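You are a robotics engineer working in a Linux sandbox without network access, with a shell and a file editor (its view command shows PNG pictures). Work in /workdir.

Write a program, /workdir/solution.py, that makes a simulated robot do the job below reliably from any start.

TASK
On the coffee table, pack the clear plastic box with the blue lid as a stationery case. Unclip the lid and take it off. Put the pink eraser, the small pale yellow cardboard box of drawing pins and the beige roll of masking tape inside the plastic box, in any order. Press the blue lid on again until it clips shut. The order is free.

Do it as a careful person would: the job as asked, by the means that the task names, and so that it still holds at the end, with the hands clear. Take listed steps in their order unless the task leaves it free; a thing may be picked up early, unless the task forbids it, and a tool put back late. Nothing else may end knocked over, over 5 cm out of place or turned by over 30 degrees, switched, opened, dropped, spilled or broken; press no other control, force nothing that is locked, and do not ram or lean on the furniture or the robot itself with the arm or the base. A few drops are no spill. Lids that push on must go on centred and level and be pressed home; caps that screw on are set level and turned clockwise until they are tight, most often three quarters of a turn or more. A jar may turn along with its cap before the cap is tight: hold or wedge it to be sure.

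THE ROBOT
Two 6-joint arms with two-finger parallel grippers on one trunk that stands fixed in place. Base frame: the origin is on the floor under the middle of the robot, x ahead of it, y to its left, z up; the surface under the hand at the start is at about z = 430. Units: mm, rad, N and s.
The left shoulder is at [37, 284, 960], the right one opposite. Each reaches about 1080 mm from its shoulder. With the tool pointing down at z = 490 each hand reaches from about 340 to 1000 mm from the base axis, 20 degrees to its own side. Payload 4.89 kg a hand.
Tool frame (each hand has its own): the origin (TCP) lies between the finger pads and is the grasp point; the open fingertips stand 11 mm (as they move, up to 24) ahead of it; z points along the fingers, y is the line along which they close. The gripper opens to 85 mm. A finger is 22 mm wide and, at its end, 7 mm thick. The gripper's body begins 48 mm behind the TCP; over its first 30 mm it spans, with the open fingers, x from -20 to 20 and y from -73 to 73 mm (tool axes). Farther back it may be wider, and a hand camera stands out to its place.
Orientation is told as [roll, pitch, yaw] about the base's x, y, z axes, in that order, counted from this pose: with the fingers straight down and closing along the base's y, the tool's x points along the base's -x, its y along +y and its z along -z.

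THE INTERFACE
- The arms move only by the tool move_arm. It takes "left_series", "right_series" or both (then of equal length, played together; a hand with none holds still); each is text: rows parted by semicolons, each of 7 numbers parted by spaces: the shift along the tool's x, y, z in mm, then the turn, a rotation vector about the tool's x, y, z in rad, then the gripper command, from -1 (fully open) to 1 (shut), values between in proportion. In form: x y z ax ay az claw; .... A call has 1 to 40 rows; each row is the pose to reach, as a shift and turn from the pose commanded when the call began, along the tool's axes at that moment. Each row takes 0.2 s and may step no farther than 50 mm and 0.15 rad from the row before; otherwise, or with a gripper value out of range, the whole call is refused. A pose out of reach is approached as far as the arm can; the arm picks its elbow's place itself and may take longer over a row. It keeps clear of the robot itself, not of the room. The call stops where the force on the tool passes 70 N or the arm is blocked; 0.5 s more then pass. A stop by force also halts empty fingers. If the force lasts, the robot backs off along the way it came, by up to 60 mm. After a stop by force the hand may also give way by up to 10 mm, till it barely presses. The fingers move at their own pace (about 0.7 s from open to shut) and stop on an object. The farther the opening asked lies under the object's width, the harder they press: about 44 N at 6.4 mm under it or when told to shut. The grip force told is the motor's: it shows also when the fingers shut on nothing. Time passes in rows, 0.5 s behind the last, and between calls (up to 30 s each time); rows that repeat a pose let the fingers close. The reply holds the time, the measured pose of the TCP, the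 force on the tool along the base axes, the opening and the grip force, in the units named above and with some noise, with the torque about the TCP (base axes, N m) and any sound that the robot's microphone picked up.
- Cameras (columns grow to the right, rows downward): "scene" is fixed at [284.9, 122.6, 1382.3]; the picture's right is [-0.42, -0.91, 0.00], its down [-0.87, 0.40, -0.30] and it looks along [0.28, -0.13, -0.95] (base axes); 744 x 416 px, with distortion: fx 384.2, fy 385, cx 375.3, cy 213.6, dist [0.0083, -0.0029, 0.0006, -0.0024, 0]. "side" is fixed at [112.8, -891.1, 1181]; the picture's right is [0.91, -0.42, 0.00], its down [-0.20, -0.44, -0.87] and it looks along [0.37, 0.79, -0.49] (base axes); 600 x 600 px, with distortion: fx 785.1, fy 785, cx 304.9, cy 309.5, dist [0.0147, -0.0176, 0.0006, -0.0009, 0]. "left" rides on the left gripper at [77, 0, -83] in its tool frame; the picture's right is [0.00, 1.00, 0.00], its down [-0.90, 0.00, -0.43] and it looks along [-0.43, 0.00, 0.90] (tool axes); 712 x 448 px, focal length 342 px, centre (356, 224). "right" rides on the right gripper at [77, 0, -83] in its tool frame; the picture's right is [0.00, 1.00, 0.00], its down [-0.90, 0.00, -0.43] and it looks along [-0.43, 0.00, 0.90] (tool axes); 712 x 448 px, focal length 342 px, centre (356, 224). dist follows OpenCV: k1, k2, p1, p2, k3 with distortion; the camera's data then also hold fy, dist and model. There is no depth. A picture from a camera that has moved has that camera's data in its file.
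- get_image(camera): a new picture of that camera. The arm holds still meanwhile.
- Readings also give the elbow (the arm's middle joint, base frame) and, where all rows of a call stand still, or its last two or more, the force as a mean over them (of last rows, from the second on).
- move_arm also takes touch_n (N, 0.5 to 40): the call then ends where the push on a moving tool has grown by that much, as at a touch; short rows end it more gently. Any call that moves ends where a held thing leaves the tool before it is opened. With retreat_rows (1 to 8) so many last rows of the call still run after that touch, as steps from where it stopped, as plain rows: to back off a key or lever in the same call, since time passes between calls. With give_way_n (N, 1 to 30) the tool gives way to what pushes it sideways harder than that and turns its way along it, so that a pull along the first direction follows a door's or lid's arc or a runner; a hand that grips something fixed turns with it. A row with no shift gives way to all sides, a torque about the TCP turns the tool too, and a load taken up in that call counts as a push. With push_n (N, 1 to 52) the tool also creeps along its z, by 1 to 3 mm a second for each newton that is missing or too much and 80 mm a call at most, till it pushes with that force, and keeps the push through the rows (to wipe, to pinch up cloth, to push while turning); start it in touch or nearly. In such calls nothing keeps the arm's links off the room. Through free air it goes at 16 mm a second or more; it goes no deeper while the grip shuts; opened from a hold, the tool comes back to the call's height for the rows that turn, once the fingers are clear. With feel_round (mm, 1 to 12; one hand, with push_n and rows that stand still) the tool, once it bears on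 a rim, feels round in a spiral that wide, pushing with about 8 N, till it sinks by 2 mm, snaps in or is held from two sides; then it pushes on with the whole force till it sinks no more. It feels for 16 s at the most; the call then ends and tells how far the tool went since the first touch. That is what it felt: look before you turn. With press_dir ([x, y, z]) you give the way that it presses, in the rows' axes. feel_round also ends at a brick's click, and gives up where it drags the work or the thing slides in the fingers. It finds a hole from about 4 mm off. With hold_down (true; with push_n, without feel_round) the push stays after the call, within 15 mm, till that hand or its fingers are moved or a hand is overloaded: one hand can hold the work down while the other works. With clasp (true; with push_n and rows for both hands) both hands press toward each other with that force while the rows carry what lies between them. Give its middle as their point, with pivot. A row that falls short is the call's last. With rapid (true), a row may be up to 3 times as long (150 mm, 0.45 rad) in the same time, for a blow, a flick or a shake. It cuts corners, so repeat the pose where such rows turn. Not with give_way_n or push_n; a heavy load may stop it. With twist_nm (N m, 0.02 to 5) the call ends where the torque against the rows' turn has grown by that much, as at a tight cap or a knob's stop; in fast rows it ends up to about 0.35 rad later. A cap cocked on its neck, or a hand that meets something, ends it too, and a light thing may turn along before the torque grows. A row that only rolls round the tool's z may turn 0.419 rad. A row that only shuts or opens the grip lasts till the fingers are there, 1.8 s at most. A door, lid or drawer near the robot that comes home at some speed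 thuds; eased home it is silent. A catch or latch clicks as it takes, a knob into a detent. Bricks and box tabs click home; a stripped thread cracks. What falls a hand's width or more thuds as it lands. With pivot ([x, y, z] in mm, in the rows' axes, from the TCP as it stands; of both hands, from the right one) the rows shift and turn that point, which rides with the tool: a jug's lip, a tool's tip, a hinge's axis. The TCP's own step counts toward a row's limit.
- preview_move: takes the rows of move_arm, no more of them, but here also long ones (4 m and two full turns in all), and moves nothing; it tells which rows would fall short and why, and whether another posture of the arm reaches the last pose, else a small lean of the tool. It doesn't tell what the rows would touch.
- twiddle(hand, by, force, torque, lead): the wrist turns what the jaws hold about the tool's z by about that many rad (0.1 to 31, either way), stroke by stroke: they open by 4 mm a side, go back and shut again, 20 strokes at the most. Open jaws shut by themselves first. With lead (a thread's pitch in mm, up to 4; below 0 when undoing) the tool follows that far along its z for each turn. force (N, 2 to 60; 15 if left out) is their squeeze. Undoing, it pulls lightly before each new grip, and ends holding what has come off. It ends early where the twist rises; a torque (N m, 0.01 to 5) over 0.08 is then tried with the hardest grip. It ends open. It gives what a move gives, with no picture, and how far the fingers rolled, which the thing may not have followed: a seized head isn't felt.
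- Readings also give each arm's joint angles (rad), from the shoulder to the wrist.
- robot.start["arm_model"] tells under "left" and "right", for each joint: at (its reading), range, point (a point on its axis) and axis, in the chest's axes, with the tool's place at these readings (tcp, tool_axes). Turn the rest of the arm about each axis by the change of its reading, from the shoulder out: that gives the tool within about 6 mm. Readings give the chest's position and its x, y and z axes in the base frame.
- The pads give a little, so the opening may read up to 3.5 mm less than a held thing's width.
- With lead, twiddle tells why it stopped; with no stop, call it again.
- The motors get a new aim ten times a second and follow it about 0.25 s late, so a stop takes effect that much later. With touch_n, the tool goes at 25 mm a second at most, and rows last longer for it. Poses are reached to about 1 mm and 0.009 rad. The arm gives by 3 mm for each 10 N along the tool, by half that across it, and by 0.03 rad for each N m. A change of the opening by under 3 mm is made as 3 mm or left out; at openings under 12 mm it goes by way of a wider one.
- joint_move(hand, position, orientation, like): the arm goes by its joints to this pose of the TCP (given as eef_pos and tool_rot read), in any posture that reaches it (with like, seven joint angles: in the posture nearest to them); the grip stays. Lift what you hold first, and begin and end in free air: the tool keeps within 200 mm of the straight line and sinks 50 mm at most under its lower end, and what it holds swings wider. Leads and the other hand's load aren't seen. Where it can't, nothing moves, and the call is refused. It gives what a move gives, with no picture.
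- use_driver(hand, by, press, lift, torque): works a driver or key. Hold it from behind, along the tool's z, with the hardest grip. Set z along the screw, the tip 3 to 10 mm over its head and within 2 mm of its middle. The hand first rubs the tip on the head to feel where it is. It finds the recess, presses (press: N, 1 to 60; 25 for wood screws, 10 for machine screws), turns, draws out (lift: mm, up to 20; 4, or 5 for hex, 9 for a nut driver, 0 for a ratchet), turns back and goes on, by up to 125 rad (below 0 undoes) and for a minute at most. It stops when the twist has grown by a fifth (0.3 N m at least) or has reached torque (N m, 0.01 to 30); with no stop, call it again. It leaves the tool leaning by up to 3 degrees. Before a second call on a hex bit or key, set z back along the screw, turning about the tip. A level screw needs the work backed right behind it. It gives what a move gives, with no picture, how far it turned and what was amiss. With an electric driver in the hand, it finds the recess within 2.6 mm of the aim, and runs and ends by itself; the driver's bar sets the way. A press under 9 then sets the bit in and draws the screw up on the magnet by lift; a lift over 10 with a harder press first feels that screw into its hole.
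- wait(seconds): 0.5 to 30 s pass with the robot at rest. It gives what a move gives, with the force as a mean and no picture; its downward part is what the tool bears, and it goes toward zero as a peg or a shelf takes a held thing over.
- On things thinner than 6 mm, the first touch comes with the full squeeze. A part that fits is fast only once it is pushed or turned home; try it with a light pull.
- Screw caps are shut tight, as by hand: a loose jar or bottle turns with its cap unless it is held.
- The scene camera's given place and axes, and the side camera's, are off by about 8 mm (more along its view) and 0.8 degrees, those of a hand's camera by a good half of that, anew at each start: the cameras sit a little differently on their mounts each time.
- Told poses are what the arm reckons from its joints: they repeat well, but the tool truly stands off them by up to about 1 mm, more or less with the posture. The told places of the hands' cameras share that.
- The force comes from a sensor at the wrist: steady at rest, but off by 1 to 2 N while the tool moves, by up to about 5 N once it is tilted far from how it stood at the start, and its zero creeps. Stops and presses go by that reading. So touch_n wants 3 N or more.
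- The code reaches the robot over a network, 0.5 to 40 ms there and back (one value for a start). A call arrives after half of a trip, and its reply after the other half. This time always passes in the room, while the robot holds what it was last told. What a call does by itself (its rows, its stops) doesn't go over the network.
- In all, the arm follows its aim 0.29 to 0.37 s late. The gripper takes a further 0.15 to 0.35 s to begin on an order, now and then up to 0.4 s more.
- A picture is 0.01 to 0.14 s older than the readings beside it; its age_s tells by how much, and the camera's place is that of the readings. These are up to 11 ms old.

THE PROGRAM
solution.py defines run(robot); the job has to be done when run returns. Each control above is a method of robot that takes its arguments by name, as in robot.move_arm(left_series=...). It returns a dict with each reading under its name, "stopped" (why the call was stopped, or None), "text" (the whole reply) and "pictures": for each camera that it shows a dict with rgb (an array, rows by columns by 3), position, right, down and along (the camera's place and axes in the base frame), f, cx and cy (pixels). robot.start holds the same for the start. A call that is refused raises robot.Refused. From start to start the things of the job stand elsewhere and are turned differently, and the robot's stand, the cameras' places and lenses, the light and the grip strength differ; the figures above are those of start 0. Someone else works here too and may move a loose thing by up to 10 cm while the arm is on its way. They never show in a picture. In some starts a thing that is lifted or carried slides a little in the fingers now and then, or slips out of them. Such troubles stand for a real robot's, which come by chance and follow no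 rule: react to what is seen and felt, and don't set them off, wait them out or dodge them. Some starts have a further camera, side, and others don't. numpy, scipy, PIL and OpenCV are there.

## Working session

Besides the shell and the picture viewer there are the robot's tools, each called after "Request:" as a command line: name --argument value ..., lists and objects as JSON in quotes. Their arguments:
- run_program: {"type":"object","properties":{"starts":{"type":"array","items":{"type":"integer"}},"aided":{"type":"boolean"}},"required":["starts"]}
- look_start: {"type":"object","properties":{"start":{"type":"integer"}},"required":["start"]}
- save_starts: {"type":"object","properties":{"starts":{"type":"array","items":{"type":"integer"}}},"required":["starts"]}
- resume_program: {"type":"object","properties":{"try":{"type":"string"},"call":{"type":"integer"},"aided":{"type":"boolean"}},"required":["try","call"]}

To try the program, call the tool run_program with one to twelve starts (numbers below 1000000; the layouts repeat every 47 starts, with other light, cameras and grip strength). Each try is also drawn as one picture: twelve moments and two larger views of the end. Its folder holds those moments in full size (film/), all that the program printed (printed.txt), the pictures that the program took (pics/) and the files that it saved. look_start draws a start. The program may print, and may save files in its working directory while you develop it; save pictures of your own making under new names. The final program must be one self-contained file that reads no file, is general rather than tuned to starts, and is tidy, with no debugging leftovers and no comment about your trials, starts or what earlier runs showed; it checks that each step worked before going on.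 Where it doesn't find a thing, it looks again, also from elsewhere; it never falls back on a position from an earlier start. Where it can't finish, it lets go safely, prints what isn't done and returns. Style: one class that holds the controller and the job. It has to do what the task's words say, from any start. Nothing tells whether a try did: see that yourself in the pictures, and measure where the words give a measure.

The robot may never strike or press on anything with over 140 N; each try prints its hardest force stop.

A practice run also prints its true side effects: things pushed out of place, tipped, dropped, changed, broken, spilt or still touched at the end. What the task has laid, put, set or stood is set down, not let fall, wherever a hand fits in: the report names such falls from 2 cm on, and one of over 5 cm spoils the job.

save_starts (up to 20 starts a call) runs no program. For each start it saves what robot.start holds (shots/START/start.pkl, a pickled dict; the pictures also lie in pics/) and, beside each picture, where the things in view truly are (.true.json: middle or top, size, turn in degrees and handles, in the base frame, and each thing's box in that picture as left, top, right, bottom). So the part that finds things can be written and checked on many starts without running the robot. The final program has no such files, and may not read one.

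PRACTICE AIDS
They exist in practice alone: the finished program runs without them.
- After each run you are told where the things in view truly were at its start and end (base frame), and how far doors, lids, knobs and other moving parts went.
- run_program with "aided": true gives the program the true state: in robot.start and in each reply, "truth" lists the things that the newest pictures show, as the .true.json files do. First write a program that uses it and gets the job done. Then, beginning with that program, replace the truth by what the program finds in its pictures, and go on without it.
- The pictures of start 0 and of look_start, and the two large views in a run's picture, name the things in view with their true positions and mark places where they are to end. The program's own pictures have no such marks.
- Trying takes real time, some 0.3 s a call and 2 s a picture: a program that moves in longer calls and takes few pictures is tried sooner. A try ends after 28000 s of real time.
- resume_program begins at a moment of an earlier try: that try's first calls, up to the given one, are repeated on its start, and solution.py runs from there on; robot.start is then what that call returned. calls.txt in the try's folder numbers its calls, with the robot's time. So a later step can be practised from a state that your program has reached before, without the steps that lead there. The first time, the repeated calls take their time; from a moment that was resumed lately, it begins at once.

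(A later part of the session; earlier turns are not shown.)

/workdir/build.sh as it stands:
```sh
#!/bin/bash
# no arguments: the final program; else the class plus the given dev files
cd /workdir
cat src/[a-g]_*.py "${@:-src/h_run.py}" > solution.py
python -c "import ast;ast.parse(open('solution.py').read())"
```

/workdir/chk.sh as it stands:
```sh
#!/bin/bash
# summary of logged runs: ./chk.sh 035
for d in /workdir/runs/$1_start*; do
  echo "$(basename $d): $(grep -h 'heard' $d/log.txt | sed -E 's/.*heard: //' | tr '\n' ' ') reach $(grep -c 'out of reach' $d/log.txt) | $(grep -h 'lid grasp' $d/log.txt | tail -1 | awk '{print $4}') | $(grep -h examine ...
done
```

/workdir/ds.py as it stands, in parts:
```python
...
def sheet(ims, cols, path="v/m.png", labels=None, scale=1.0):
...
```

Request:
run_program --starts '[94,95,96,97,98,99,101,102,103,104,105,106]'

```text
start 94: the program ran to its end; ended at 454 s after 275 calls; force stops 0; side effects: none; picture: runs/036_start94/film.png
truly, at the start (base frame, mm): food box middle [644.0, -63.0, 460.0], turned -135.0 degrees; pink eraser middle [790.0, -120.0, 435.0], turned 116.0 degrees; drawing pin box middle [564.0, 16.0, 440.0], turned -146.0 degrees; masking tape roll middle [477.0, 157.0, 439.0], turned -19.0 degrees; lid middle [644.0, -63.0, 489.0], turned -135.0 degrees; tied bunch of tulips middle [940.0, -319.0, 678.0], turned -135.0 degrees
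truly, at the end (base frame, mm): food box middle [631.0, -69.0, 460.0], turned -135.0 degrees; pink eraser middle [665.0, -34.0, 439.0], turned 135.0 degrees; drawing pin box middle [642.0, -59.0, 444.0], turned 135.0 degrees; masking tape roll middle [599.0, -98.0, 443.0], turned -52.0 degrees
truly, parts that move: hearth-side table leaf turns from 0 (shut) to 90 (open) degrees: -0 at the start, -0 to -0 on the way, -0 at the end; sofa-side table leaf turns from 0 (shut) to 90 (open) degrees: -0 at the start, -0 to -0 on the way, -0 at the end
Trying again: the box of pins is no longer where it was.
Trying again: the lid slipped out of the fingers.

start 95: the program ran to its end; ended at 507 s after 318 calls; force stops 0; side effects: none; picture: runs/036_start95/film.png
truly, at the start (base frame, mm): food box middle [662.0, -40.0, 460.0], turned 180.0 degrees; pink eraser middle [578.0, 50.0, 435.0], turned -42.0 degrees; drawing pin box middle [459.0, -113.0, 440.0], turned -7.0 degrees; masking tape roll middle [809.0, 115.0, 439.0], turned 156.0 degrees; tied bunch of tulips middle [690.0, -431.0, 678.0], turned 180.0 degrees; glass jar with ribbon middle [690.0, -430.0, 521.0], turned 155.0 degrees; lid middle [662.0, -40.0, 489.0], turned 180.0 degrees; frosted candle glass middle [605.0, -410.0, 472.0], turned 180.0 degrees; round silver tray middle [710.0, -460.0, 441.0], turned 180.0 degrees
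truly, at the end (base frame, mm): food box middle [653.0, -39.0, 460.0], turned 180.0 degrees; pink eraser middle [702.0, -38.0, 439.0], turned -91.0 degrees; drawing pin box middle [668.0, -38.0, 444.0], turned -91.0 degrees; masking tape roll middle [611.0, -40.0, 443.0], turned 66.0 degrees; tied bunch of tulips middle [690.0, -431.0, 678.0], turned 180.0 degrees; frosted candle glass middle [605.0, -410.0, 472.0], turned 180.0 degrees; glass jar with ribbon middle [690.0, -430.0, 521.0], turned 155.0 degrees; round silver tray middle [710.0, -460.0, 441.0], turned 180.0 degrees
truly, parts that move: hearth-side table leaf turns from 0 (shut) to 90 (open) degrees: -0 at the start, -0 to -0 on the way, -0 at the end; sofa-side table leaf turns from 0 (shut) to 90 (open) degrees: -0 at the start, -0 to -0 on the way, -0 at the end
Trying again: the lid slipped out of the fingers.
Trying again: the lid slipped out of the fingers.
Trying again: the masking tape slipped out of the fingers.
Trying again: the masking tape slipped out of the fingers.

start 96: the program ran to its end; ended at 359 s after 225 calls; force stops 0; side effects: none; picture: runs/036_start96/film.png
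truly, at the start (base frame, mm): food box middle [622.0, -85.0, 460.0], turned -135.0 degrees; pink eraser middle [723.0, -165.0, 435.0], turned 127.0 degrees; drawing pin box middle [458.0, -90.0, 440.0], turned -7.0 degrees; masking tape roll middle [569.0, 257.0, 439.0], turned -30.0 degrees; tied bunch of tulips middle [918.0, -341.0, 678.0], turned -135.0 degrees; lid middle [622.0, -85.0, 489.0], turned -135.0 degrees; glass jar with ribbon middle [918.0, -341.0, 521.0], turned -160.0 degrees; frosted candle glass middle [844.0, -387.0, 472.0], turned -135.0 degrees; hearth-side leaf support middle [734.0, -214.0, 395.0], slid to 0.0 (shut 0.0, open 150.0); round silver tray middle [953.0, -348.0, 441.0], turned -135.0 degrees
truly, at the end (base frame, mm): food box middle [612.0, -89.0, 460.0], turned -135.0 degrees; pink eraser middle [646.0, -53.0, 439.0], turned 135.0 degrees; drawing pin box middle [622.0, -77.0, 444.0], turned -45.0 degrees; masking tape roll middle [580.0, -118.0, 443.0], turned -118.0 degrees
truly, parts that move: hearth-side leaf support slides from 0 (shut) to 150 (open) mm: 0 at the start, 0 to 0 on the way, 0 at the end; hearth-side table leaf turns from 0 (shut) to 90 (open) degrees: -0 at the start, -0 to -0 on the way, -0 at the end
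Trying again: the masking tape has moved.

start 97: the program ran to its end; ended at 368 s after 216 calls; force stops 0; side effects: none; picture: runs/036_start97/film.png
truly, at the start (base frame, mm): food box middle [806.0, -82.0, 460.0], turned -135.0 degrees; pink eraser middle [646.0, -153.0, 435.0], turned 128.0 degrees; drawing pin box middle [707.0, -249.0, 440.0], turned 97.0 degrees; masking tape roll middle [681.0, 173.0, 439.0], turned -45.0 degrees; lid middle [806.0, -82.0, 489.0], turned -135.0 degrees
truly, at the end (base frame, mm): food box middle [798.0, -84.0, 460.0], turned -135.0 degrees; pink eraser middle [833.0, -50.0, 439.0], turned 135.0 degrees; drawing pin box middle [809.0, -74.0, 444.0], turned 134.0 degrees; masking tape roll middle [766.0, -114.0, 443.0], turned -136.0 degrees
truly, parts that move: sofa-side table leaf turns from 0 (shut) to 90 (open) degrees: -0 at the start, -0 to -0 on the way, -0 at the end; hearth-side table leaf turns from 0 (shut) to 90 (open) degrees: -0 at the start, -0 to -0 on the way, -0 at the end

start 98: the program ran to its end; ended at 357 s after 217 calls; force stops 0; side effects: none; picture: runs/036_start98/film.png
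truly, at the start (base frame, mm): food box middle [643.0, 7.0, 460.0], turned -135.0 degrees; pink eraser middle [833.0, -100.0, 435.0], turned 119.0 degrees; drawing pin box middle [535.0, 58.0, 440.0], turned -46.0 degrees; masking tape roll middle [460.0, 117.0, 439.0], turned 144.0 degrees; tied bunch of tulips middle [939.0, -249.0, 678.0], turned -135.0 degrees; frosted candle glass middle [865.0, -295.0, 472.0], turned -135.0 degrees; glass jar with ribbon middle [939.0, -249.0, 521.0], turned -160.0 degrees; lid middle [643.0, 7.0, 489.0], turned -135.0 degrees; round silver tray middle [974.0, -256.0, 441.0], turned -135.0 degrees; hearth-side table leaf middle [629.0, -248.0, 298.0], turned to -0.0 degrees (shut 0.0, open 90.0)
truly, at the end (base frame, mm): food box middle [636.0, 4.0, 460.0], turned -135.0 degrees; pink eraser middle [669.0, 40.0, 439.0], turned 136.0 degrees; drawing pin box middle [646.0, 15.0, 444.0], turned -45.0 degrees; masking tape roll middle [605.0, -26.0, 443.0], turned 53.0 degrees
truly, parts that move: hearth-side table leaf turns from 0 (shut) to 90 (open) degrees: -0 at the start, -0 to -0 on the way, -0 at the end; sofa-side table leaf turns from 0 (shut) to 90 (open) degrees: -0 at the start, -0 to -0 on the way, -0 at the end

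start 99: the program ran to its end; ended at 376 s after 222 calls; force stops 0; side effects: none; picture: runs/036_start99/film.png
truly, at the start (base frame, mm): food box middle [821.0, -97.0, 460.0], turned -135.0 degrees; pink eraser middle [950.0, -240.0, 435.0], turned -165.0 degrees; drawing pin box middle [660.0, -178.0, 440.0], turned -171.0 degrees; masking tape roll middle [894.0, 154.0, 439.0], turned -100.0 degrees; lid middle [821.0, -97.0, 489.0], turned -135.0 degrees
truly, at the end (base frame, mm): food box middle [809.0, -100.0, 460.0], turned -137.0 degrees; pink eraser middle [838.0, -63.0, 439.0], turned 134.0 degrees; drawing pin box middle [820.0, -90.0, 444.0], turned 133.0 degrees; masking tape roll middle [777.0, -131.0, 443.0], turned -130.0 degrees
truly, parts that move: sofa-side leaf support slides from 0 (shut) to 150 (open) mm: 0 at the start, 0 to 0 on the way, 0 at the end; sofa-side table leaf turns from 0 (shut) to 90 (open) degrees: -0 at the start, -0 to -0 on the way, -0 at the end; hearth-side table leaf turns from 0 (shut) to 90 (open) degrees: -0 at the start, -0 to -0 on the way, -0 at the end

start 101: the program ran to its end; ended at 379 s after 221 calls; force stops 0; side effects: none; picture: runs/036_start101/film.png
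truly, at the start (base frame, mm): food box middle [706.0, -71.0, 460.0], turned -135.0 degrees; pink eraser middle [858.0, -116.0, 435.0], turned 97.0 degrees; drawing pin box middle [482.0, 1.0, 440.0], turned 109.0 degrees; masking tape roll middle [750.0, 148.0, 439.0], turned 53.0 degrees; tied bunch of tulips middle [1002.0, -327.0, 678.0], turned -135.0 degrees; frosted candle glass middle [928.0, -373.0, 472.0], turned -135.0 degrees; lid middle [706.0, -71.0, 489.0], turned -135.0 degrees; glass jar with ribbon middle [1002.0, -327.0, 521.0], turned -160.0 degrees; hearth-side leaf support middle [805.0, -214.0, 395.0], slid to 0.0 (shut 0.0, open 150.0)
truly, at the end (base frame, mm): food box middle [696.0, -76.0, 460.0], turned -135.0 degrees; pink eraser middle [731.0, -42.0, 439.0], turned 135.0 degrees; drawing pin box middle [707.0, -65.0, 444.0], turned 135.0 degrees; masking tape roll middle [665.0, -106.0, 443.0], turned 22.0 degrees
truly, parts that move: hearth-side leaf support slides from 0 (shut) to 150 (open) mm: 0 at the start, 0 to 0 on the way, 0 at the end; hearth-side table leaf turns from 0 (shut) to 90 (open) degrees: -0 at the start, -0 to -0 on the way, -0 at the end; sofa-side table leaf turns from 0 (shut) to 90 (open) degrees: -0 at the start, -0 to -0 on the way, -0 at the end

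start 102: the program ran to its end; ended at 431 s after 254 calls; force stops 0; side effects: none; picture: runs/036_start102/film.png
truly, at the start (base frame, mm): food box middle [863.0, -68.0, 460.0], turned -135.0 degrees; pink eraser middle [858.0, -368.0, 435.0], turned 93.0 degrees; drawing pin box middle [723.0, -227.0, 440.0], turned -39.0 degrees; masking tape roll middle [636.0, 260.0, 439.0], turned 148.0 degrees; lid middle [863.0, -68.0, 489.0], turned -135.0 degrees
truly, at the end (base frame, mm): food box middle [864.0, -68.0, 460.0], turned -134.0 degrees; pink eraser middle [898.0, -32.0, 439.0], turned 135.0 degrees; drawing pin box middle [873.0, -57.0, 444.0], turned -45.0 degrees; masking tape roll middle [834.0, -100.0, 443.0], turned -88.0 degrees
truly, parts that move: sofa-side table leaf turns from 0 (shut) to 90 (open) degrees: -0 at the start, -0 to -0 on the way, -0 at the end; hearth-side table leaf turns from 0 (shut) to 90 (open) degrees: -0 at the start, -0 to -0 on the way, -0 at the end
Trying again: the masking tape has moved.

start 103: the program ran to its end; ended at 451 s after 255 calls; force stops 0; side effects: none; picture: runs/036_start103/film.png
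truly, at the start (base frame, mm): food box middle [904.0, 33.0, 460.0], turned -135.0 degrees; pink eraser middle [772.0, -187.0, 435.0], turned -65.0 degrees; drawing pin box middle [774.0, 35.0, 440.0], turned -135.0 degrees; masking tape roll middle [729.0, 154.0, 439.0], turned -103.0 degrees; lid middle [904.0, 33.0, 489.0], turned -135.0 degrees
truly, at the end (base frame, mm): food box middle [905.0, 33.0, 460.0], turned -135.0 degrees; pink eraser middle [939.0, 67.0, 439.0], turned -45.0 degrees; drawing pin box middle [917.0, 42.0, 444.0], turned 135.0 degrees; masking tape roll middle [877.0, 1.0, 443.0], turned 53.0 degrees
truly, parts that move: hearth-side table leaf turns from 0 (shut) to 90 (open) degrees: -0 at the start, -0 to -0 on the way, -0 at the end; sofa-side table leaf turns from 0 (shut) to 90 (open) degrees: -0 at the start, -0 to -0 on the way, -0 at the end

start 104: the program ran to its end; ended at 356 s after 218 calls; force stops 0; side effects: none; picture: runs/036_start104/film.png
truly, at the start (base frame, mm): food box middle [714.0, 81.0, 460.0], turned -135.0 degrees; pink eraser middle [646.0, -24.0, 435.0], turned -157.0 degrees; drawing pin box middle [554.0, 14.0, 440.0], turned -113.0 degrees; masking tape roll middle [620.0, 131.0, 439.0], turned -31.0 degrees; tied bunch of tulips middle [1010.0, -175.0, 678.0], turned -135.0 degrees; frosted candle glass middle [936.0, -221.0, 472.0], turned -135.0 degrees; glass jar with ribbon middle [1010.0, -175.0, 521.0], turned -160.0 degrees; lid middle [714.0, 81.0, 489.0], turned -135.0 degrees; round silver tray middle [1045.0, -182.0, 441.0], turned -135.0 degrees; hearth-side table leaf middle [699.0, -319.0, 298.0], turned to -0.0 degrees (shut 0.0, open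 90.0)
truly, at the end (base frame, mm): food box middle [710.0, 70.0, 460.0], turned -135.0 degrees; pink eraser middle [745.0, 105.0, 439.0], turned 135.0 degrees; drawing pin box middle [719.0, 80.0, 444.0], turned -45.0 degrees; masking tape roll middle [679.0, 40.0, 443.0], turned -60.0 degrees
truly, parts that move: hearth-side table leaf turns from 0 (shut) to 90 (open) degrees: -0 at the start, -0 to -0 on the way, -0 at the end

start 105: the program ran to its end; ended at 366 s after 224 calls; force stops 0; side effects: none; picture: runs/036_start105/film.png
truly, at the start (base frame, mm): food box middle [786.0, 8.0, 460.0], turned -135.0 degrees; pink eraser middle [689.0, -208.0, 435.0], turned -147.0 degrees; food box top [786.0, 8.0, 434.0], turned -135.0 degrees; drawing pin box middle [709.0, 94.0, 440.0], turned -6.0 degrees; masking tape roll middle [777.0, 329.0, 439.0], turned 29.0 degrees; tied bunch of tulips middle [1082.0, -248.0, 678.0], turned -135.0 degrees; hearth-side leaf support middle [769.0, -178.0, 395.0], slid to 0.0 (shut 0.0, open 150.0); lid middle [786.0, 8.0, 489.0], turned -135.0 degrees; frosted candle glass middle [1008.0, -293.0, 472.0], turned -135.0 degrees
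truly, at the end (base frame, mm): food box middle [777.0, 3.0, 460.0], turned -134.0 degrees; pink eraser middle [810.0, 38.0, 439.0], turned -44.0 degrees; drawing pin box middle [788.0, 15.0, 444.0], turned -44.0 degrees; masking tape roll middle [746.0, -27.0, 443.0], turned -29.0 degrees
truly, parts that move: hearth-side leaf support slides from 0 (shut) to 150 (open) mm: 0 at the start, 0 to 0 on the way, 0 at the end; hearth-side table leaf turns from 0 (shut) to 90 (open) degrees: -0 at the start, -0 to -0 on the way, -0 at the end

start 106: the program ran to its end; ended at 401 s after 244 calls; force stops 0; side effects: none; picture: runs/036_start106/film.png
truly, at the start (base frame, mm): food box middle [588.0, 136.0, 460.0], turned -135.0 degrees; pink eraser middle [696.0, 59.0, 435.0], turned 21.0 degrees; drawing pin box middle [498.0, 31.0, 440.0], turned -136.0 degrees; masking tape roll middle [474.0, 304.0, 439.0], turned -135.0 degrees; tied bunch of tulips middle [884.0, -120.0, 678.0], turned -135.0 degrees; lid middle [588.0, 136.0, 489.0], turned -135.0 degrees; frosted candle glass middle [810.0, -166.0, 472.0], turned -135.0 degrees; glass jar with ribbon middle [884.0, -120.0, 521.0], turned -160.0 degrees
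truly, at the end (base frame, mm): food box middle [596.0, 127.0, 460.0], turned -135.0 degrees; pink eraser middle [630.0, 164.0, 439.0], turned -45.0 degrees; drawing pin box middle [608.0, 137.0, 444.0], turned -45.0 degrees; masking tape roll middle [565.0, 97.0, 443.0], turned 166.0 degrees; lid middle [596.0, 127.0, 489.0], turned -135.0 degrees
truly, parts that move: hearth-side table leaf turns from 0 (shut) to 90 (open) degrees: -0 at the start, -0 to -0 on the way, -0 at the end; sofa-side table leaf turns from 0 (shut) to 90 (open) degrees: -0 at the start, -0 to -0 on the way, -0 at the end
Trying again: the eraser has moved.
```

```bash
cd /workdir; ./chk.sh 036; cp -r src src_v5; python - <<'EOF'
import re,glob,numpy as np
# lowest accepted scores by caller
low={}
for f in glob.glob('/workdir/runs/03[456]_start*/log.txt'):
    for l in open(f):
        m=re.match(r't\d+\s+spot (.+?) v(\S+) (\S+).*? \[([0-9., ]*)\] (MISSED)?',l)
        if m and m[3] not in('check_neighbours',):
            k=(m[1],m[3].split(':')[0]); s=float(m[4].split(',')[0]) if m[4] else 0
            low.setdefault(k,[]).append((s,f.split('/')[-2][:3]+'_'+f.split('/')[-2].split('start')[1]+':'+m[2]))
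for k,v in sorted(low.items()):
    v.sort(); print(k,len(v),"miss",sum(s==0 for s,_ in v),[(s,i) for s,i in v if s>0][:3])
EOF
```

```text
036_start101: pop snap  reach 0 | right | 500. tilt 2.1 | lay  | put 1.2 1.7 4.6  | missed 0
036_start102: pop snap  reach 0 | right | 499.9 tilt 1.1 | lay  | put 2.4 1.2 4.2  | missed 0
036_start103: pop snap  reach 0 | right | 499.1 tilt 1.3 | lay  | put 4.2  | missed 0
036_start104: pop snap  reach 0 | left | 498.8 tilt 0.8 | lay  | put 1.4 2.5 10.9  | missed 0
036_start105: pop snap  reach 0 | right | 499.5 tilt 1.1 | lay  | put 4.4  | missed 0
036_start106: pop snap  reach 0 | right | 498.9 tilt 0.3 | lay  | put 1.3 3.0 4.0  | missed 1
036_start94: pop snap  reach 0 | left | 499.3 tilt 1.1 | lay  | put 1.9 4.8  | missed 1
036_start95: pop snap  reach 0 | left | 498.9 tilt 0.8 | lay  | put 1.1 1.0 3.3  | missed 0
036_start96: pop snap  reach 0 | right | 499.2 tilt 0.5 | lay  | put 0.6 1.5 4.0  | missed 0
036_start97: pop snap  reach 0 | right | 499.5 tilt 1.0 | lay  | put 1.6 10.6  | missed 0
036_start98: pop snap  reach 0 | right | 498.7 tilt 0.5 | lay  | put 1.0 1.5 3.8  | missed 0
036_start99: pop snap  reach 0 | right | 499.4 tilt 0.2 | lay  | put 1.2 0.4 4.2  | missed 0
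('box', 'inspect') 7 miss 0 [(0.92, '035_88:23'), (0.98, '034_78:31'), (0.98, '034_78:40')]
('box', 'put_in') 108 miss 0 [(0.83, '036_102:29'), (0.84, '036_99:23'), (0.85, '036_99:28')]
('box', 'watch_box') 157 miss 0 [(0.71, '036_99:22'), (0.78, '034_75:26'), (0.78, '034_83:46')]
('box of pins', 'confirm') 92 miss 1 [(0.69, '034_83:42'), (0.92, '034_73:35'), (0.93, '036_94:29')]
('box of pins', 'inspect') 1 miss 0 [(0.96, '035_88:14')]
('box of pins', 'search') 4 miss 0 [(0.97, '036_94:34'), (0.98, '034_78:41'), (0.98, '034_78:42')]
('box of pins', 'spot_in_box') 36 miss 5 [(0.42, '036_96:34'), (0.46, '034_83:47'), (0.48, '036_104:31')]
('box of pins', 'survey') 72 miss 1 [(0.77, '035_86:13'), (0.86, '034_77:13'), (0.86, '035_90:13')]
('eraser', 'confirm') 92 miss 0 [(0.64, '036_99:26'), (0.66, '035_123:31'), (0.67, '035_123:32')]
('eraser', 'search') 2 miss 0 [(0.9, '034_78:33'), (0.93, '034_78:32')]
('eraser', 'spot_in_box') 36 miss 0 [(0.5, '036_99:28'), (0.61, '034_72:27'), (0.61, '034_82:29')]
('eraser', 'survey') 72 miss 0 [(0.77, '036_102:0'), (0.83, '035_85:13'), (0.85, '034_81:13')]
('lid', 'confirm') 279 miss 0 [(0.45, '034_75:51'), (0.6, '034_75:50'), (0.69, '034_81:15')]
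('lid', 'inspect') 198 miss 0 [(0.61, '034_75:49'), (0.73, '034_83:14'), (0.76, '034_83:10')]
('lid', 'survey') 36 miss 0 [(0.64, '036_97:0'), (0.82, '035_123:0'), (0.83, '034_80:0')]
('masking tape', 'confirm') 108 miss 1 [(0.62, '035_123:23'), (0.65, '035_123:24'), (0.65, '035_123:25')]
('masking tape', 'search') 8 miss 0 [(0.62, '035_88:25'), (0.77, '035_88:24'), (0.8, '034_78:23')]
('masking tape', 'spot_in_box') 36 miss 0 [(0.67, '034_81:23'), (0.81, '034_82:24'), (0.82, '036_99:23')]
('masking tape', 'survey') 72 miss 0 [(0.43, '034_83:9'), (0.58, '036_102:13'), (0.61, '035_88:13')]
```

```bash
cd /workdir && ./build.sh && wc -l solution.py && grep -n "print(\|open(\|pickle\|truth\|import " solution.py && grep -n "#" solution.py | grep -v "# ---" | cut -c1-150 && tail -22 solution.py && md5sum solution.py
```

```text
1580 solution.py
6:import collections
7:import contextlib
8:import itertools
10:import cv2
11:import numpy as np
12:from scipy.optimize import least_squares
13:from scipy.spatial.distance import cdist
14:from scipy.spatial.transform import Rotation
1307:                print(f"Trying again: {failure}.")
1381:                    print(f"The {name} left the fingers over the box, but cannot be made out there.")
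1572:            print(f"Giving up: {failure}. Not done: {', '.join(step[0] for step in steps)}.")
22:SMALL_THINGS = (TAPE, ERASER, PINS)      # in the order of packing
27:BOX_END = 70.0           # from the middle of the box's floor to its end wall
28:LID_OVER_BOX = 7.0       # top of the clipped lid over the box's rim
29:LID_RIM = 42.8           # from the lid's middle to the middle of its raised long rim
35:ON_EDGE = 60.0           # lean in degrees at which an overturned lid is taken, and stood on its edge
36:TALLEST = 45.0           # what stands taller is tipped onto its side before it is packed
37:TOPPLING = 36.0          # tilt in degrees that makes it tip
39:BOX_WAIST = 78.5         # width of the box where it is held
40:SLOT = {TAPE: (-14.0, 0.0), ERASER: (48.0, -0.35), PINS: (14.5, 0.0)}   # along the box; the hand's lean
41:TIP_HEIGHT = {TAPE: 4.0, ERASER: 3.0, PINS: 8.0}      # of the fingertips over the foot of a held thing
42:LOOK_PAST = 100.0         # the held lid is this far aside while the box is looked at
46:CARRY_HEIGHTS = (BOX_TOP + 14.0, TABLE + 40.0)      # of a held thing's foot: near the box and elsewhere
48:MOST_MOVED = 100.0       # how far someone else may have moved a thing
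50:HAND_BULGES = [(x, y, z) for x, zs in ((-58, (-80, -120)), (65, (-85,)), (100, (-95, -115)))      # plug and camera
52:FOREARM_END = 72.0       # how far the forearm stands out beyond the wrist's first axis
56:# A colour is log(G/R), doubled, and log(B/G), both less those of the wood, and a tolerance.
62:LOOKS = {ERASER: [Look(SIZE[ERASER], PINK), Look((40.0, 11.0, 20.0), PINK)],      # the usual way up first
68:SAMPLES = 96             # points round an outline
69:SLIDING = np.array([15.0, 15.0, 0.0, 0.0, 0.0, 0.3])      # how far a guess may be off, in mm and rad
70:ZOOMING = np.array([15.0, 15.0, 15.0, 0.0, 0.0, 0.3])     # the same for a camera whose seat is not yet known
75:SURE, LIKELY = 0.58, 0.4      # the fit asked for anywhere, and where a thing is expected
        for hand in HANDS * 2:
            with contextlib.suppress(*self.failures):
                self.park(hand)

    def run(self):
        steps = [("find the things", self.survey), ("take the lid off", self.take_lid_off),
                 *((f"pack the {name}", self.pack, name) for name in SMALL_THINGS),
                 ("clip the lid on", self.shut_box), ("put the box back", self.return_box)]
        try:
            while steps:
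                self.persist(*steps[0][1:])
                steps.pop(0)
        except StepFailed as failure:
            print(f"Giving up: {failure}. Not done: {', '.join(step[0] for step in steps)}.")
            with contextlib.suppress(*self.failures):
                self.let_go()
        finally:
            self.leave()


def run(robot):
    StationeryPacker(robot).run()
a3d3d4b4df654705e06e8b27287e6c4d  solution.py
```

Request:
run_program --starts '[107,108,109,110,111,112,113,114,115,116,117,118]'

```text
start 107: the program ran to its end; ended at 410 s after 245 calls; force stops 0; side effects: none; picture: runs/037_start107/film.png
truly, at the start (base frame, mm): food box middle [779.0, -55.0, 460.0], turned -135.0 degrees; pink eraser middle [866.0, -272.0, 435.0], turned 58.0 degrees; drawing pin box middle [391.0, -25.0, 440.0], turned 120.0 degrees; masking tape roll middle [506.0, 87.0, 439.0], turned 137.0 degrees; lid middle [779.0, -55.0, 489.0], turned -135.0 degrees; tied bunch of tulips middle [1075.0, -311.0, 678.0], turned -135.0 degrees; frosted candle glass middle [1001.0, -357.0, 472.0], turned -135.0 degrees
truly, at the end (base frame, mm): food box middle [770.0, -60.0, 460.0], turned -135.0 degrees; pink eraser middle [805.0, -26.0, 439.0], turned 134.0 degrees; drawing pin box middle [781.0, -50.0, 444.0], turned 134.0 degrees; masking tape roll middle [739.0, -91.0, 443.0], turned 51.0 degrees
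truly, parts that move: sofa-side table leaf turns from 0 (shut) to 90 (open) degrees: -0 at the start, -0 to -0 on the way, -0 at the end; hearth-side table leaf turns from 0 (shut) to 90 (open) degrees: -0 at the start, -0 to -0 on the way, -0 at the end
Trying again: the box of pins slipped out of the fingers.

start 108: the program ran to its end; ended at 342 s after 214 calls; force stops 0; side effects: none; picture: runs/037_start108/film.png
truly, at the start (base frame, mm): food box middle [683.0, 41.0, 460.0], turned -135.0 degrees; pink eraser middle [615.0, -88.0, 435.0], turned 41.0 degrees; drawing pin box middle [578.0, 129.0, 440.0], turned -60.0 degrees; masking tape roll middle [777.0, 264.0, 439.0], turned 96.0 degrees; tied bunch of tulips middle [979.0, -215.0, 678.0], turned -135.0 degrees; lid middle [683.0, 41.0, 489.0], turned -135.0 degrees; glass jar with ribbon middle [979.0, -215.0, 521.0], turned -160.0 degrees; frosted candle glass middle [904.0, -261.0, 472.0], turned -135.0 degrees
truly, at the end (base frame, mm): food box middle [676.0, 40.0, 460.0], turned -135.0 degrees; pink eraser middle [713.0, 75.0, 439.0], turned 135.0 degrees; drawing pin box middle [688.0, 51.0, 444.0], turned -46.0 degrees; masking tape roll middle [644.0, 10.0, 443.0], turned 67.0 degrees
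truly, parts that move: hearth-side table leaf turns from 0 (shut) to 90 (open) degrees: -0 at the start, -0 to -0 on the way, -0 at the end; sofa-side table leaf turns from 0 (shut) to 90 (open) degrees: -0 at the start, -0 to -0 on the way, -0 at the end

start 109: the program ran to its end; ended at 413 s after 261 calls; force stops 0; side effects: none; picture: runs/037_start109/film.png
truly, at the start (base frame, mm): food box middle [693.0, 31.0, 460.0], turned -135.0 degrees; pink eraser middle [716.0, -314.0, 435.0], turned -20.0 degrees; drawing pin box middle [388.0, -18.0, 440.0], turned -149.0 degrees; masking tape roll middle [779.0, 202.0, 439.0], turned 54.0 degrees; lid middle [693.0, 31.0, 489.0], turned -135.0 degrees; tied bunch of tulips middle [989.0, -225.0, 678.0], turned -135.0 degrees; frosted candle glass middle [914.0, -271.0, 472.0], turned -135.0 degrees; glass jar with ribbon middle [989.0, -225.0, 521.0], turned -160.0 degrees; hearth-side table leaf middle [629.0, -319.0, 298.0], turned to -0.0 degrees (shut 0.0, open 90.0)
truly, at the end (base frame, mm): food box middle [679.0, 25.0, 460.0], turned -135.0 degrees; pink eraser middle [713.0, 60.0, 439.0], turned -45.0 degrees; drawing pin box middle [690.0, 35.0, 444.0], turned 135.0 degrees; masking tape roll middle [648.0, -5.0, 443.0], turned 22.0 degrees
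truly, parts that move: hearth-side table leaf turns from 0 (shut) to 90 (open) degrees: -0 at the start, -0 to -0 on the way, -0 at the end; sofa-side table leaf turns from 0 (shut) to 90 (open) degrees: -0 at the start, -0 to -0 on the way, -0 at the end
Trying again: the box of pins is no longer where it was.
Trying again: the box of pins is no longer where it was.
Trying again: the box of pins has moved.

start 110: the program ran to its end; ended at 329 s after 210 calls; force stops 0; side effects: none; picture: runs/037_start110/film.png
truly, at the start (base frame, mm): food box middle [642.0, 82.0, 460.0], turned -135.0 degrees; pink eraser middle [724.0, -81.0, 435.0], turned -80.0 degrees; drawing pin box middle [480.0, -87.0, 440.0], turned 142.0 degrees; masking tape roll middle [719.0, 252.0, 439.0], turned 50.0 degrees; tied bunch of tulips middle [938.0, -174.0, 678.0], turned -135.0 degrees; lid middle [642.0, 82.0, 489.0], turned -135.0 degrees; glass jar with ribbon middle [938.0, -174.0, 521.0], turned -160.0 degrees; frosted candle glass middle [863.0, -220.0, 472.0], turned -135.0 degrees; hearth-side leaf support middle [769.0, -249.0, 395.0], slid to 0.0 (shut 0.0, open 150.0); round silver tray middle [973.0, -181.0, 441.0], turned -135.0 degrees
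truly, at the end (base frame, mm): food box middle [631.0, 78.0, 460.0], turned -135.0 degrees; pink eraser middle [666.0, 113.0, 439.0], turned -45.0 degrees; drawing pin box middle [641.0, 90.0, 444.0], turned 136.0 degrees; masking tape roll middle [600.0, 47.0, 443.0], turned 22.0 degrees
truly, parts that move: hearth-side leaf support slides from 0 (shut) to 150 (open) mm: 0 at the start, 0 to 0 on the way, 0 at the end; hearth-side table leaf turns from 0 (shut) to 90 (open) degrees: -0 at the start, -0 to -0 on the way, -0 at the end; sofa-side table leaf turns from 0 (shut) to 90 (open) degrees: -0 at the start, -0 to -0 on the way, -0 at the end

start 111: the program ran to its end; ended at 358 s after 228 calls; force stops 0; side effects: none; picture: runs/037_start111/film.png
truly, at the start (base frame, mm): food box middle [653.0, 71.0, 460.0], turned -135.0 degrees; pink eraser middle [578.0, -103.0, 435.0], turned 79.0 degrees; drawing pin box middle [483.0, 110.0, 440.0], turned 139.0 degrees; masking tape roll middle [578.0, 153.0, 439.0], turned -168.0 degrees; tied bunch of tulips middle [948.0, -185.0, 678.0], turned -135.0 degrees; lid middle [653.0, 71.0, 489.0], turned -135.0 degrees; frosted candle glass middle [874.0, -231.0, 472.0], turned -135.0 degrees; glass jar with ribbon middle [948.0, -185.0, 521.0], turned -160.0 degrees
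truly, at the end (base frame, mm): food box middle [642.0, 67.0, 460.0], turned -135.0 degrees; pink eraser middle [677.0, 100.0, 439.0], turned 135.0 degrees; drawing pin box middle [652.0, 77.0, 444.0], turned 135.0 degrees; masking tape roll middle [610.0, 37.0, 443.0], turned 157.0 degrees
truly, parts that move: hearth-side table leaf turns from 0 (shut) to 90 (open) degrees: -0 at the start, -0 to -0 on the way, -0 at the end; sofa-side table leaf turns from 0 (shut) to 90 (open) degrees: -0 at the start, -0 to -0 on the way, -0 at the end
Trying again: the box of pins is no longer where it was.

start 112: the program ran to its end; ended at 505 s after 304 calls; force stops 0; side effects: none; picture: runs/037_start112/film.png
truly, at the start (base frame, mm): food box middle [757.0, 50.0, 460.0], turned -135.0 degrees; pink eraser middle [890.0, -43.0, 435.0], turned 162.0 degrees; drawing pin box middle [617.0, 204.0, 440.0], turned 48.0 degrees; masking tape roll middle [518.0, 194.0, 439.0], turned -34.0 degrees; tied bunch of tulips middle [1052.0, -206.0, 678.0], turned -135.0 degrees; frosted candle glass middle [978.0, -252.0, 472.0], turned -135.0 degrees; lid middle [757.0, 50.0, 489.0], turned -135.0 degrees; glass jar with ribbon middle [1052.0, -206.0, 521.0], turned -160.0 degrees
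truly, at the end (base frame, mm): food box middle [749.0, 48.0, 460.0], turned -135.0 degrees; pink eraser middle [784.0, 82.0, 439.0], turned 135.0 degrees; drawing pin box middle [760.0, 58.0, 444.0], turned -45.0 degrees; masking tape roll middle [717.0, 18.0, 443.0], turned -129.0 degrees
truly, parts that move: sofa-side table leaf turns from 0 (shut) to 90 (open) degrees: -0 at the start, -0 to -0 on the way, -0 at the end; hearth-side table leaf turns from 0 (shut) to 90 (open) degrees: -0 at the start, -0 to -0 on the way, -0 at the end
Trying again: the box of pins slipped out of the fingers.
Trying again: the box of pins slipped out of the fingers.
Trying again: the lid slipped out of the fingers.

start 113: the program ran to its end; ended at 458 s after 279 calls; force stops 0; side effects: none; picture: runs/037_start113/film.png
truly, at the start (base frame, mm): food box middle [742.0, -18.0, 460.0], turned -135.0 degrees; pink eraser middle [716.0, -248.0, 435.0], turned -179.0 degrees; drawing pin box middle [548.0, 59.0, 440.0], turned 57.0 degrees; masking tape roll middle [668.0, 361.0, 439.0], turned 79.0 degrees; lid middle [742.0, -18.0, 489.0], turned -135.0 degrees; tied bunch of tulips middle [1037.0, -274.0, 678.0], turned -135.0 degrees; frosted candle glass middle [963.0, -320.0, 472.0], turned -135.0 degrees; glass jar with ribbon middle [1037.0, -274.0, 521.0], turned -160.0 degrees; hearth-side table leaf middle [629.0, -319.0, 298.0], turned to -0.0 degrees (shut 0.0, open 90.0)
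truly, at the end (base frame, mm): food box middle [728.0, -20.0, 460.0], turned -135.0 degrees; pink eraser middle [763.0, 13.0, 439.0], turned 135.0 degrees; drawing pin box middle [740.0, -12.0, 444.0], turned 134.0 degrees; masking tape roll middle [698.0, -52.0, 443.0], turned 22.0 degrees
truly, parts that move: hearth-side table leaf turns from 0 (shut) to 90 (open) degrees: -0 at the start, -0 to -0 on the way, -0 at the end; sofa-side leaf support slides from 0 (shut) to 150 (open) mm: 0 at the start, 0 to 0 on the way, 0 at the end; sofa-side table leaf turns from 0 (shut) to 90 (open) degrees: -0 at the start, -0 to -0 on the way, -0 at the end
Trying again: the masking tape is no longer where it was.
Trying again: the lid slipped out of the fingers.

start 114: the program ran to its end; ended at 366 s after 219 calls; force stops 0; side effects: none; picture: runs/037_start114/film.png
truly, at the start (base frame, mm): food box middle [689.0, 35.0, 460.0], turned -135.0 degrees; pink eraser middle [761.0, -345.0, 435.0], turned 175.0 degrees; drawing pin box middle [442.0, 104.0, 440.0], turned -139.0 degrees; masking tape roll middle [734.0, 233.0, 439.0], turned 72.0 degrees; lid middle [689.0, 35.0, 489.0], turned -135.0 degrees; tied bunch of tulips middle [984.0, -221.0, 678.0], turned -135.0 degrees
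truly, at the end (base frame, mm): food box middle [680.0, 31.0, 460.0], turned -135.0 degrees; pink eraser middle [714.0, 67.0, 439.0], turned 135.0 degrees; drawing pin box middle [689.0, 43.0, 444.0], turned 135.0 degrees; masking tape roll middle [648.0, 1.0, 443.0], turned 38.0 degrees
truly, parts that move: hearth-side table leaf turns from 0 (shut) to 90 (open) degrees: -0 at the start, -0 to -0 on the way, -0 at the end; sofa-side table leaf turns from 0 (shut) to 90 (open) degrees: -0 at the start, -0 to -0 on the way, -0 at the end

start 115: the program ran to its end; ended at 343 s after 212 calls; force stops 0; side effects: none; picture: runs/037_start115/film.png
truly, at the start (base frame, mm): food box middle [644.0, 80.0, 460.0], turned -135.0 degrees; pink eraser middle [481.0, -68.0, 435.0], turned 46.0 degrees; drawing pin box middle [416.0, 97.0, 440.0], turned 84.0 degrees; masking tape roll middle [526.0, 154.0, 439.0], turned -13.0 degrees; tied bunch of tulips middle [940.0, -176.0, 678.0], turned -135.0 degrees; lid middle [644.0, 80.0, 489.0], turned -135.0 degrees; glass jar with ribbon middle [940.0, -176.0, 521.0], turned -160.0 degrees; frosted candle glass middle [865.0, -222.0, 472.0], turned -135.0 degrees
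truly, at the end (base frame, mm): food box middle [635.0, 76.0, 460.0], turned -135.0 degrees; pink eraser middle [669.0, 111.0, 439.0], turned 136.0 degrees; drawing pin box middle [646.0, 86.0, 444.0], turned 135.0 degrees; masking tape roll middle [604.0, 46.0, 443.0], turned -38.0 degrees
truly, parts that move: hearth-side table leaf turns from 0 (shut) to 90 (open) degrees: -0 at the start, -0 to -0 on the way, -0 at the end; sofa-side table leaf turns from 0 (shut) to 90 (open) degrees: -0 at the start, -0 to -0 on the way, -0 at the end

start 116: the program ran to its end; ended at 363 s after 239 calls; force stops 0; side effects: none; picture: runs/037_start116/film.png
truly, at the start (base frame, mm): food box middle [648.0, 76.0, 460.0], turned -135.0 degrees; pink eraser middle [837.0, -10.0, 435.0], turned 83.0 degrees; drawing pin box middle [515.0, -47.0, 440.0], turned -124.0 degrees; masking tape roll middle [690.0, 357.0, 439.0], turned -34.0 degrees; tied bunch of tulips middle [944.0, -180.0, 678.0], turned -135.0 degrees; frosted candle glass middle [870.0, -226.0, 472.0], turned -135.0 degrees; glass jar with ribbon middle [944.0, -180.0, 521.0], turned -160.0 degrees; lid middle [648.0, 76.0, 489.0], turned -135.0 degrees; round silver tray middle [979.0, -187.0, 441.0], turned -135.0 degrees; hearth-side table leaf middle [629.0, -319.0, 298.0], turned to -0.0 degrees (shut 0.0, open 90.0)
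truly, at the end (base frame, mm): food box middle [639.0, 69.0, 460.0], turned -135.0 degrees; pink eraser middle [675.0, 105.0, 439.0], turned 135.0 degrees; drawing pin box middle [651.0, 79.0, 444.0], turned -45.0 degrees; masking tape roll middle [607.0, 39.0, 443.0], turned -67.0 degrees
truly, parts that move: hearth-side table leaf turns from 0 (shut) to 90 (open) degrees: -0 at the start, -0 to -0 on the way, -0 at the end; sofa-side table leaf turns from 0 (shut) to 90 (open) degrees: -0 at the start, -0 to -0 on the way, -0 at the end
Trying again: the masking tape is no longer where it was.

start 117: the program ran to its end; ended at 370 s after 224 calls; force stops 0; side effects: none; picture: runs/037_start117/film.png
truly, at the start (base frame, mm): food box middle [691.0, 104.0, 460.0], turned -135.0 degrees; pink eraser middle [678.0, -248.0, 435.0], turned 30.0 degrees; drawing pin box middle [460.0, 45.0, 440.0], turned -83.0 degrees; masking tape roll middle [673.0, 259.0, 439.0], turned -55.0 degrees; lid middle [691.0, 104.0, 489.0], turned -135.0 degrees; tied bunch of tulips middle [987.0, -152.0, 678.0], turned -135.0 degrees; frosted candle glass middle [912.0, -198.0, 472.0], turned -135.0 degrees; glass jar with ribbon middle [986.0, -152.0, 521.0], turned -160.0 degrees
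truly, at the end (base frame, mm): food box middle [679.0, 99.0, 460.0], turned -135.0 degrees; pink eraser middle [714.0, 133.0, 439.0], turned 134.0 degrees; drawing pin box middle [690.0, 110.0, 444.0], turned -45.0 degrees; masking tape roll middle [648.0, 68.0, 443.0], turned -83.0 degrees
truly, parts that move: hearth-side table leaf turns from 0 (shut) to 90 (open) degrees: -0 at the start, -0 to -0 on the way, -0 at the end; sofa-side table leaf turns from 0 (shut) to 90 (open) degrees: -0 at the start, -0 to -0 on the way, -0 at the end
Trying again: the box of pins has moved.

start 118: the program ran to its end; ended at 405 s after 247 calls; force stops 0; side effects: none; picture: runs/037_start118/film.png
truly, at the start (base frame, mm): food box middle [742.0, 35.0, 460.0], turned -135.0 degrees; pink eraser middle [671.0, -101.0, 435.0], turned 30.0 degrees; food box top [742.0, 35.0, 434.0], turned -135.0 degrees; drawing pin box middle [532.0, 84.0, 440.0], turned -74.0 degrees; masking tape roll middle [623.0, -25.0, 439.0], turned -151.0 degrees; tied bunch of tulips middle [1038.0, -221.0, 678.0], turned -135.0 degrees; frosted candle glass middle [963.0, -267.0, 472.0], turned -135.0 degrees; lid middle [742.0, 35.0, 489.0], turned -135.0 degrees; hearth-side table leaf middle [629.0, -319.0, 298.0], turned to -0.0 degrees (shut 0.0, open 90.0); glass jar with ribbon middle [1037.0, -221.0, 521.0], turned -160.0 degrees
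truly, at the end (base frame, mm): food box middle [730.0, 30.0, 460.0], turned -136.0 degrees; pink eraser middle [764.0, 65.0, 439.0], turned -45.0 degrees; food box top [730.0, 30.0, 434.0], turned -136.0 degrees; drawing pin box middle [740.0, 41.0, 444.0], turned -45.0 degrees; masking tape roll middle [699.0, 0.0, 443.0], turned 146.0 degrees
truly, parts that move: hearth-side table leaf turns from 0 (shut) to 90 (open) degrees: -0 at the start, -0 to -0 on the way, -0 at the end; sofa-side table leaf turns from 0 (shut) to 90 (open) degrees: -0 at the start, -0 to -0 on the way, -0 at the end
Trying again: the lid slipped out of the fingers.
```

```bash
cd /workdir && md5sum solution.py runs/037_start118/solution.py; ls runs/037_start109/pics | tr '\n' ' '; python - <<'EOF'
import glob,ds,cv2,numpy as np
ims=[];lab=[]
for d in sorted(glob.glob("runs/037_start*")):
    f=sorted(glob.glob(d+"/pics/*_left.png")+glob.glob(d+"/pics/*_right.png"),key=lambda p:int(p.split("/")[-1].split("_")[0]))[-1]
    ims.append(cv2.imread(f)[0:340,150:560,::-1]); lab.append(d.split("_")[-1])
ds.sheet(ims,6,"v/m.png",lab,scale=0.55)
print(cv2.imread("runs/037_start112/film.png").shape)
EOF
```

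```text
a3d3d4b4df654705e06e8b27287e6c4d  solution.py
a3d3d4b4df654705e06e8b27287e6c4d  runs/037_start118/solution.py
000_left.json 000_left.png 000_right.json 000_right.png 000_scene.json 000_scene.png 000_side.json 000_side.png 002_scene.json 002_scene.png 004_left.json 004_left.png 006_right.json 006_right.png 013_left.json 013_left.png 018_left.json 018_left.png 023_left.json 023_left.png 028_left.json 028_left.png 031_left.json 031_left.png 035_left.json 035_left.png 042_right.json 042_right.png 047_right.json 047_right.png 052_right.json 052_right.png 055_right.json 055_right.png 059_right.json 059_right.png 063_right.json 063_right.png 066_right.json 066_right.png 070_right.json 070_right.png 074_right.json 074_right.png 083_left.json 083_left.png 086_left.json 086_left.png 102_left.json 102_left.png 111_left.json 111_left.png 116_left.json 116_left.png 119_left.json 119_left.png 126_left.json 126_left.png 136_left.json 136_left.png 151_right.json 151_right.png 154_right.json 154_right.png 161_right.json 161_right.png 170_right.json 170_right.png 173_right.json 173_right.png 176_right.json 176_right.png 180_right.json 180_right.png 183_right.json 183_right.png 189_left.json 189_left.png 192_left.json 192_left.png 195_left.json 195_left.png 200_scene.json 200_scene.png 203_left.json 203_left.png 206_left.json 206_left.png 211_right.json 211_right.png 214_right.json 214_right.png 216_right.json 216_right.png 221_right.json 221_right.png 224_right.json 224_right.png 231_right.json 231_right.png 240_right.json 240_right.png 243_right.json 243_right.png 247_left.json 247_left.png 251_left.json 251_left.png 258_left.json 258_left.png 273_left.json 273_left.png 278_left.json 278_left.png 282_left.json 282_left.png 285_left.json 285_left.png 298_left.json 298_left.png (1000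, 1280, 3)
```

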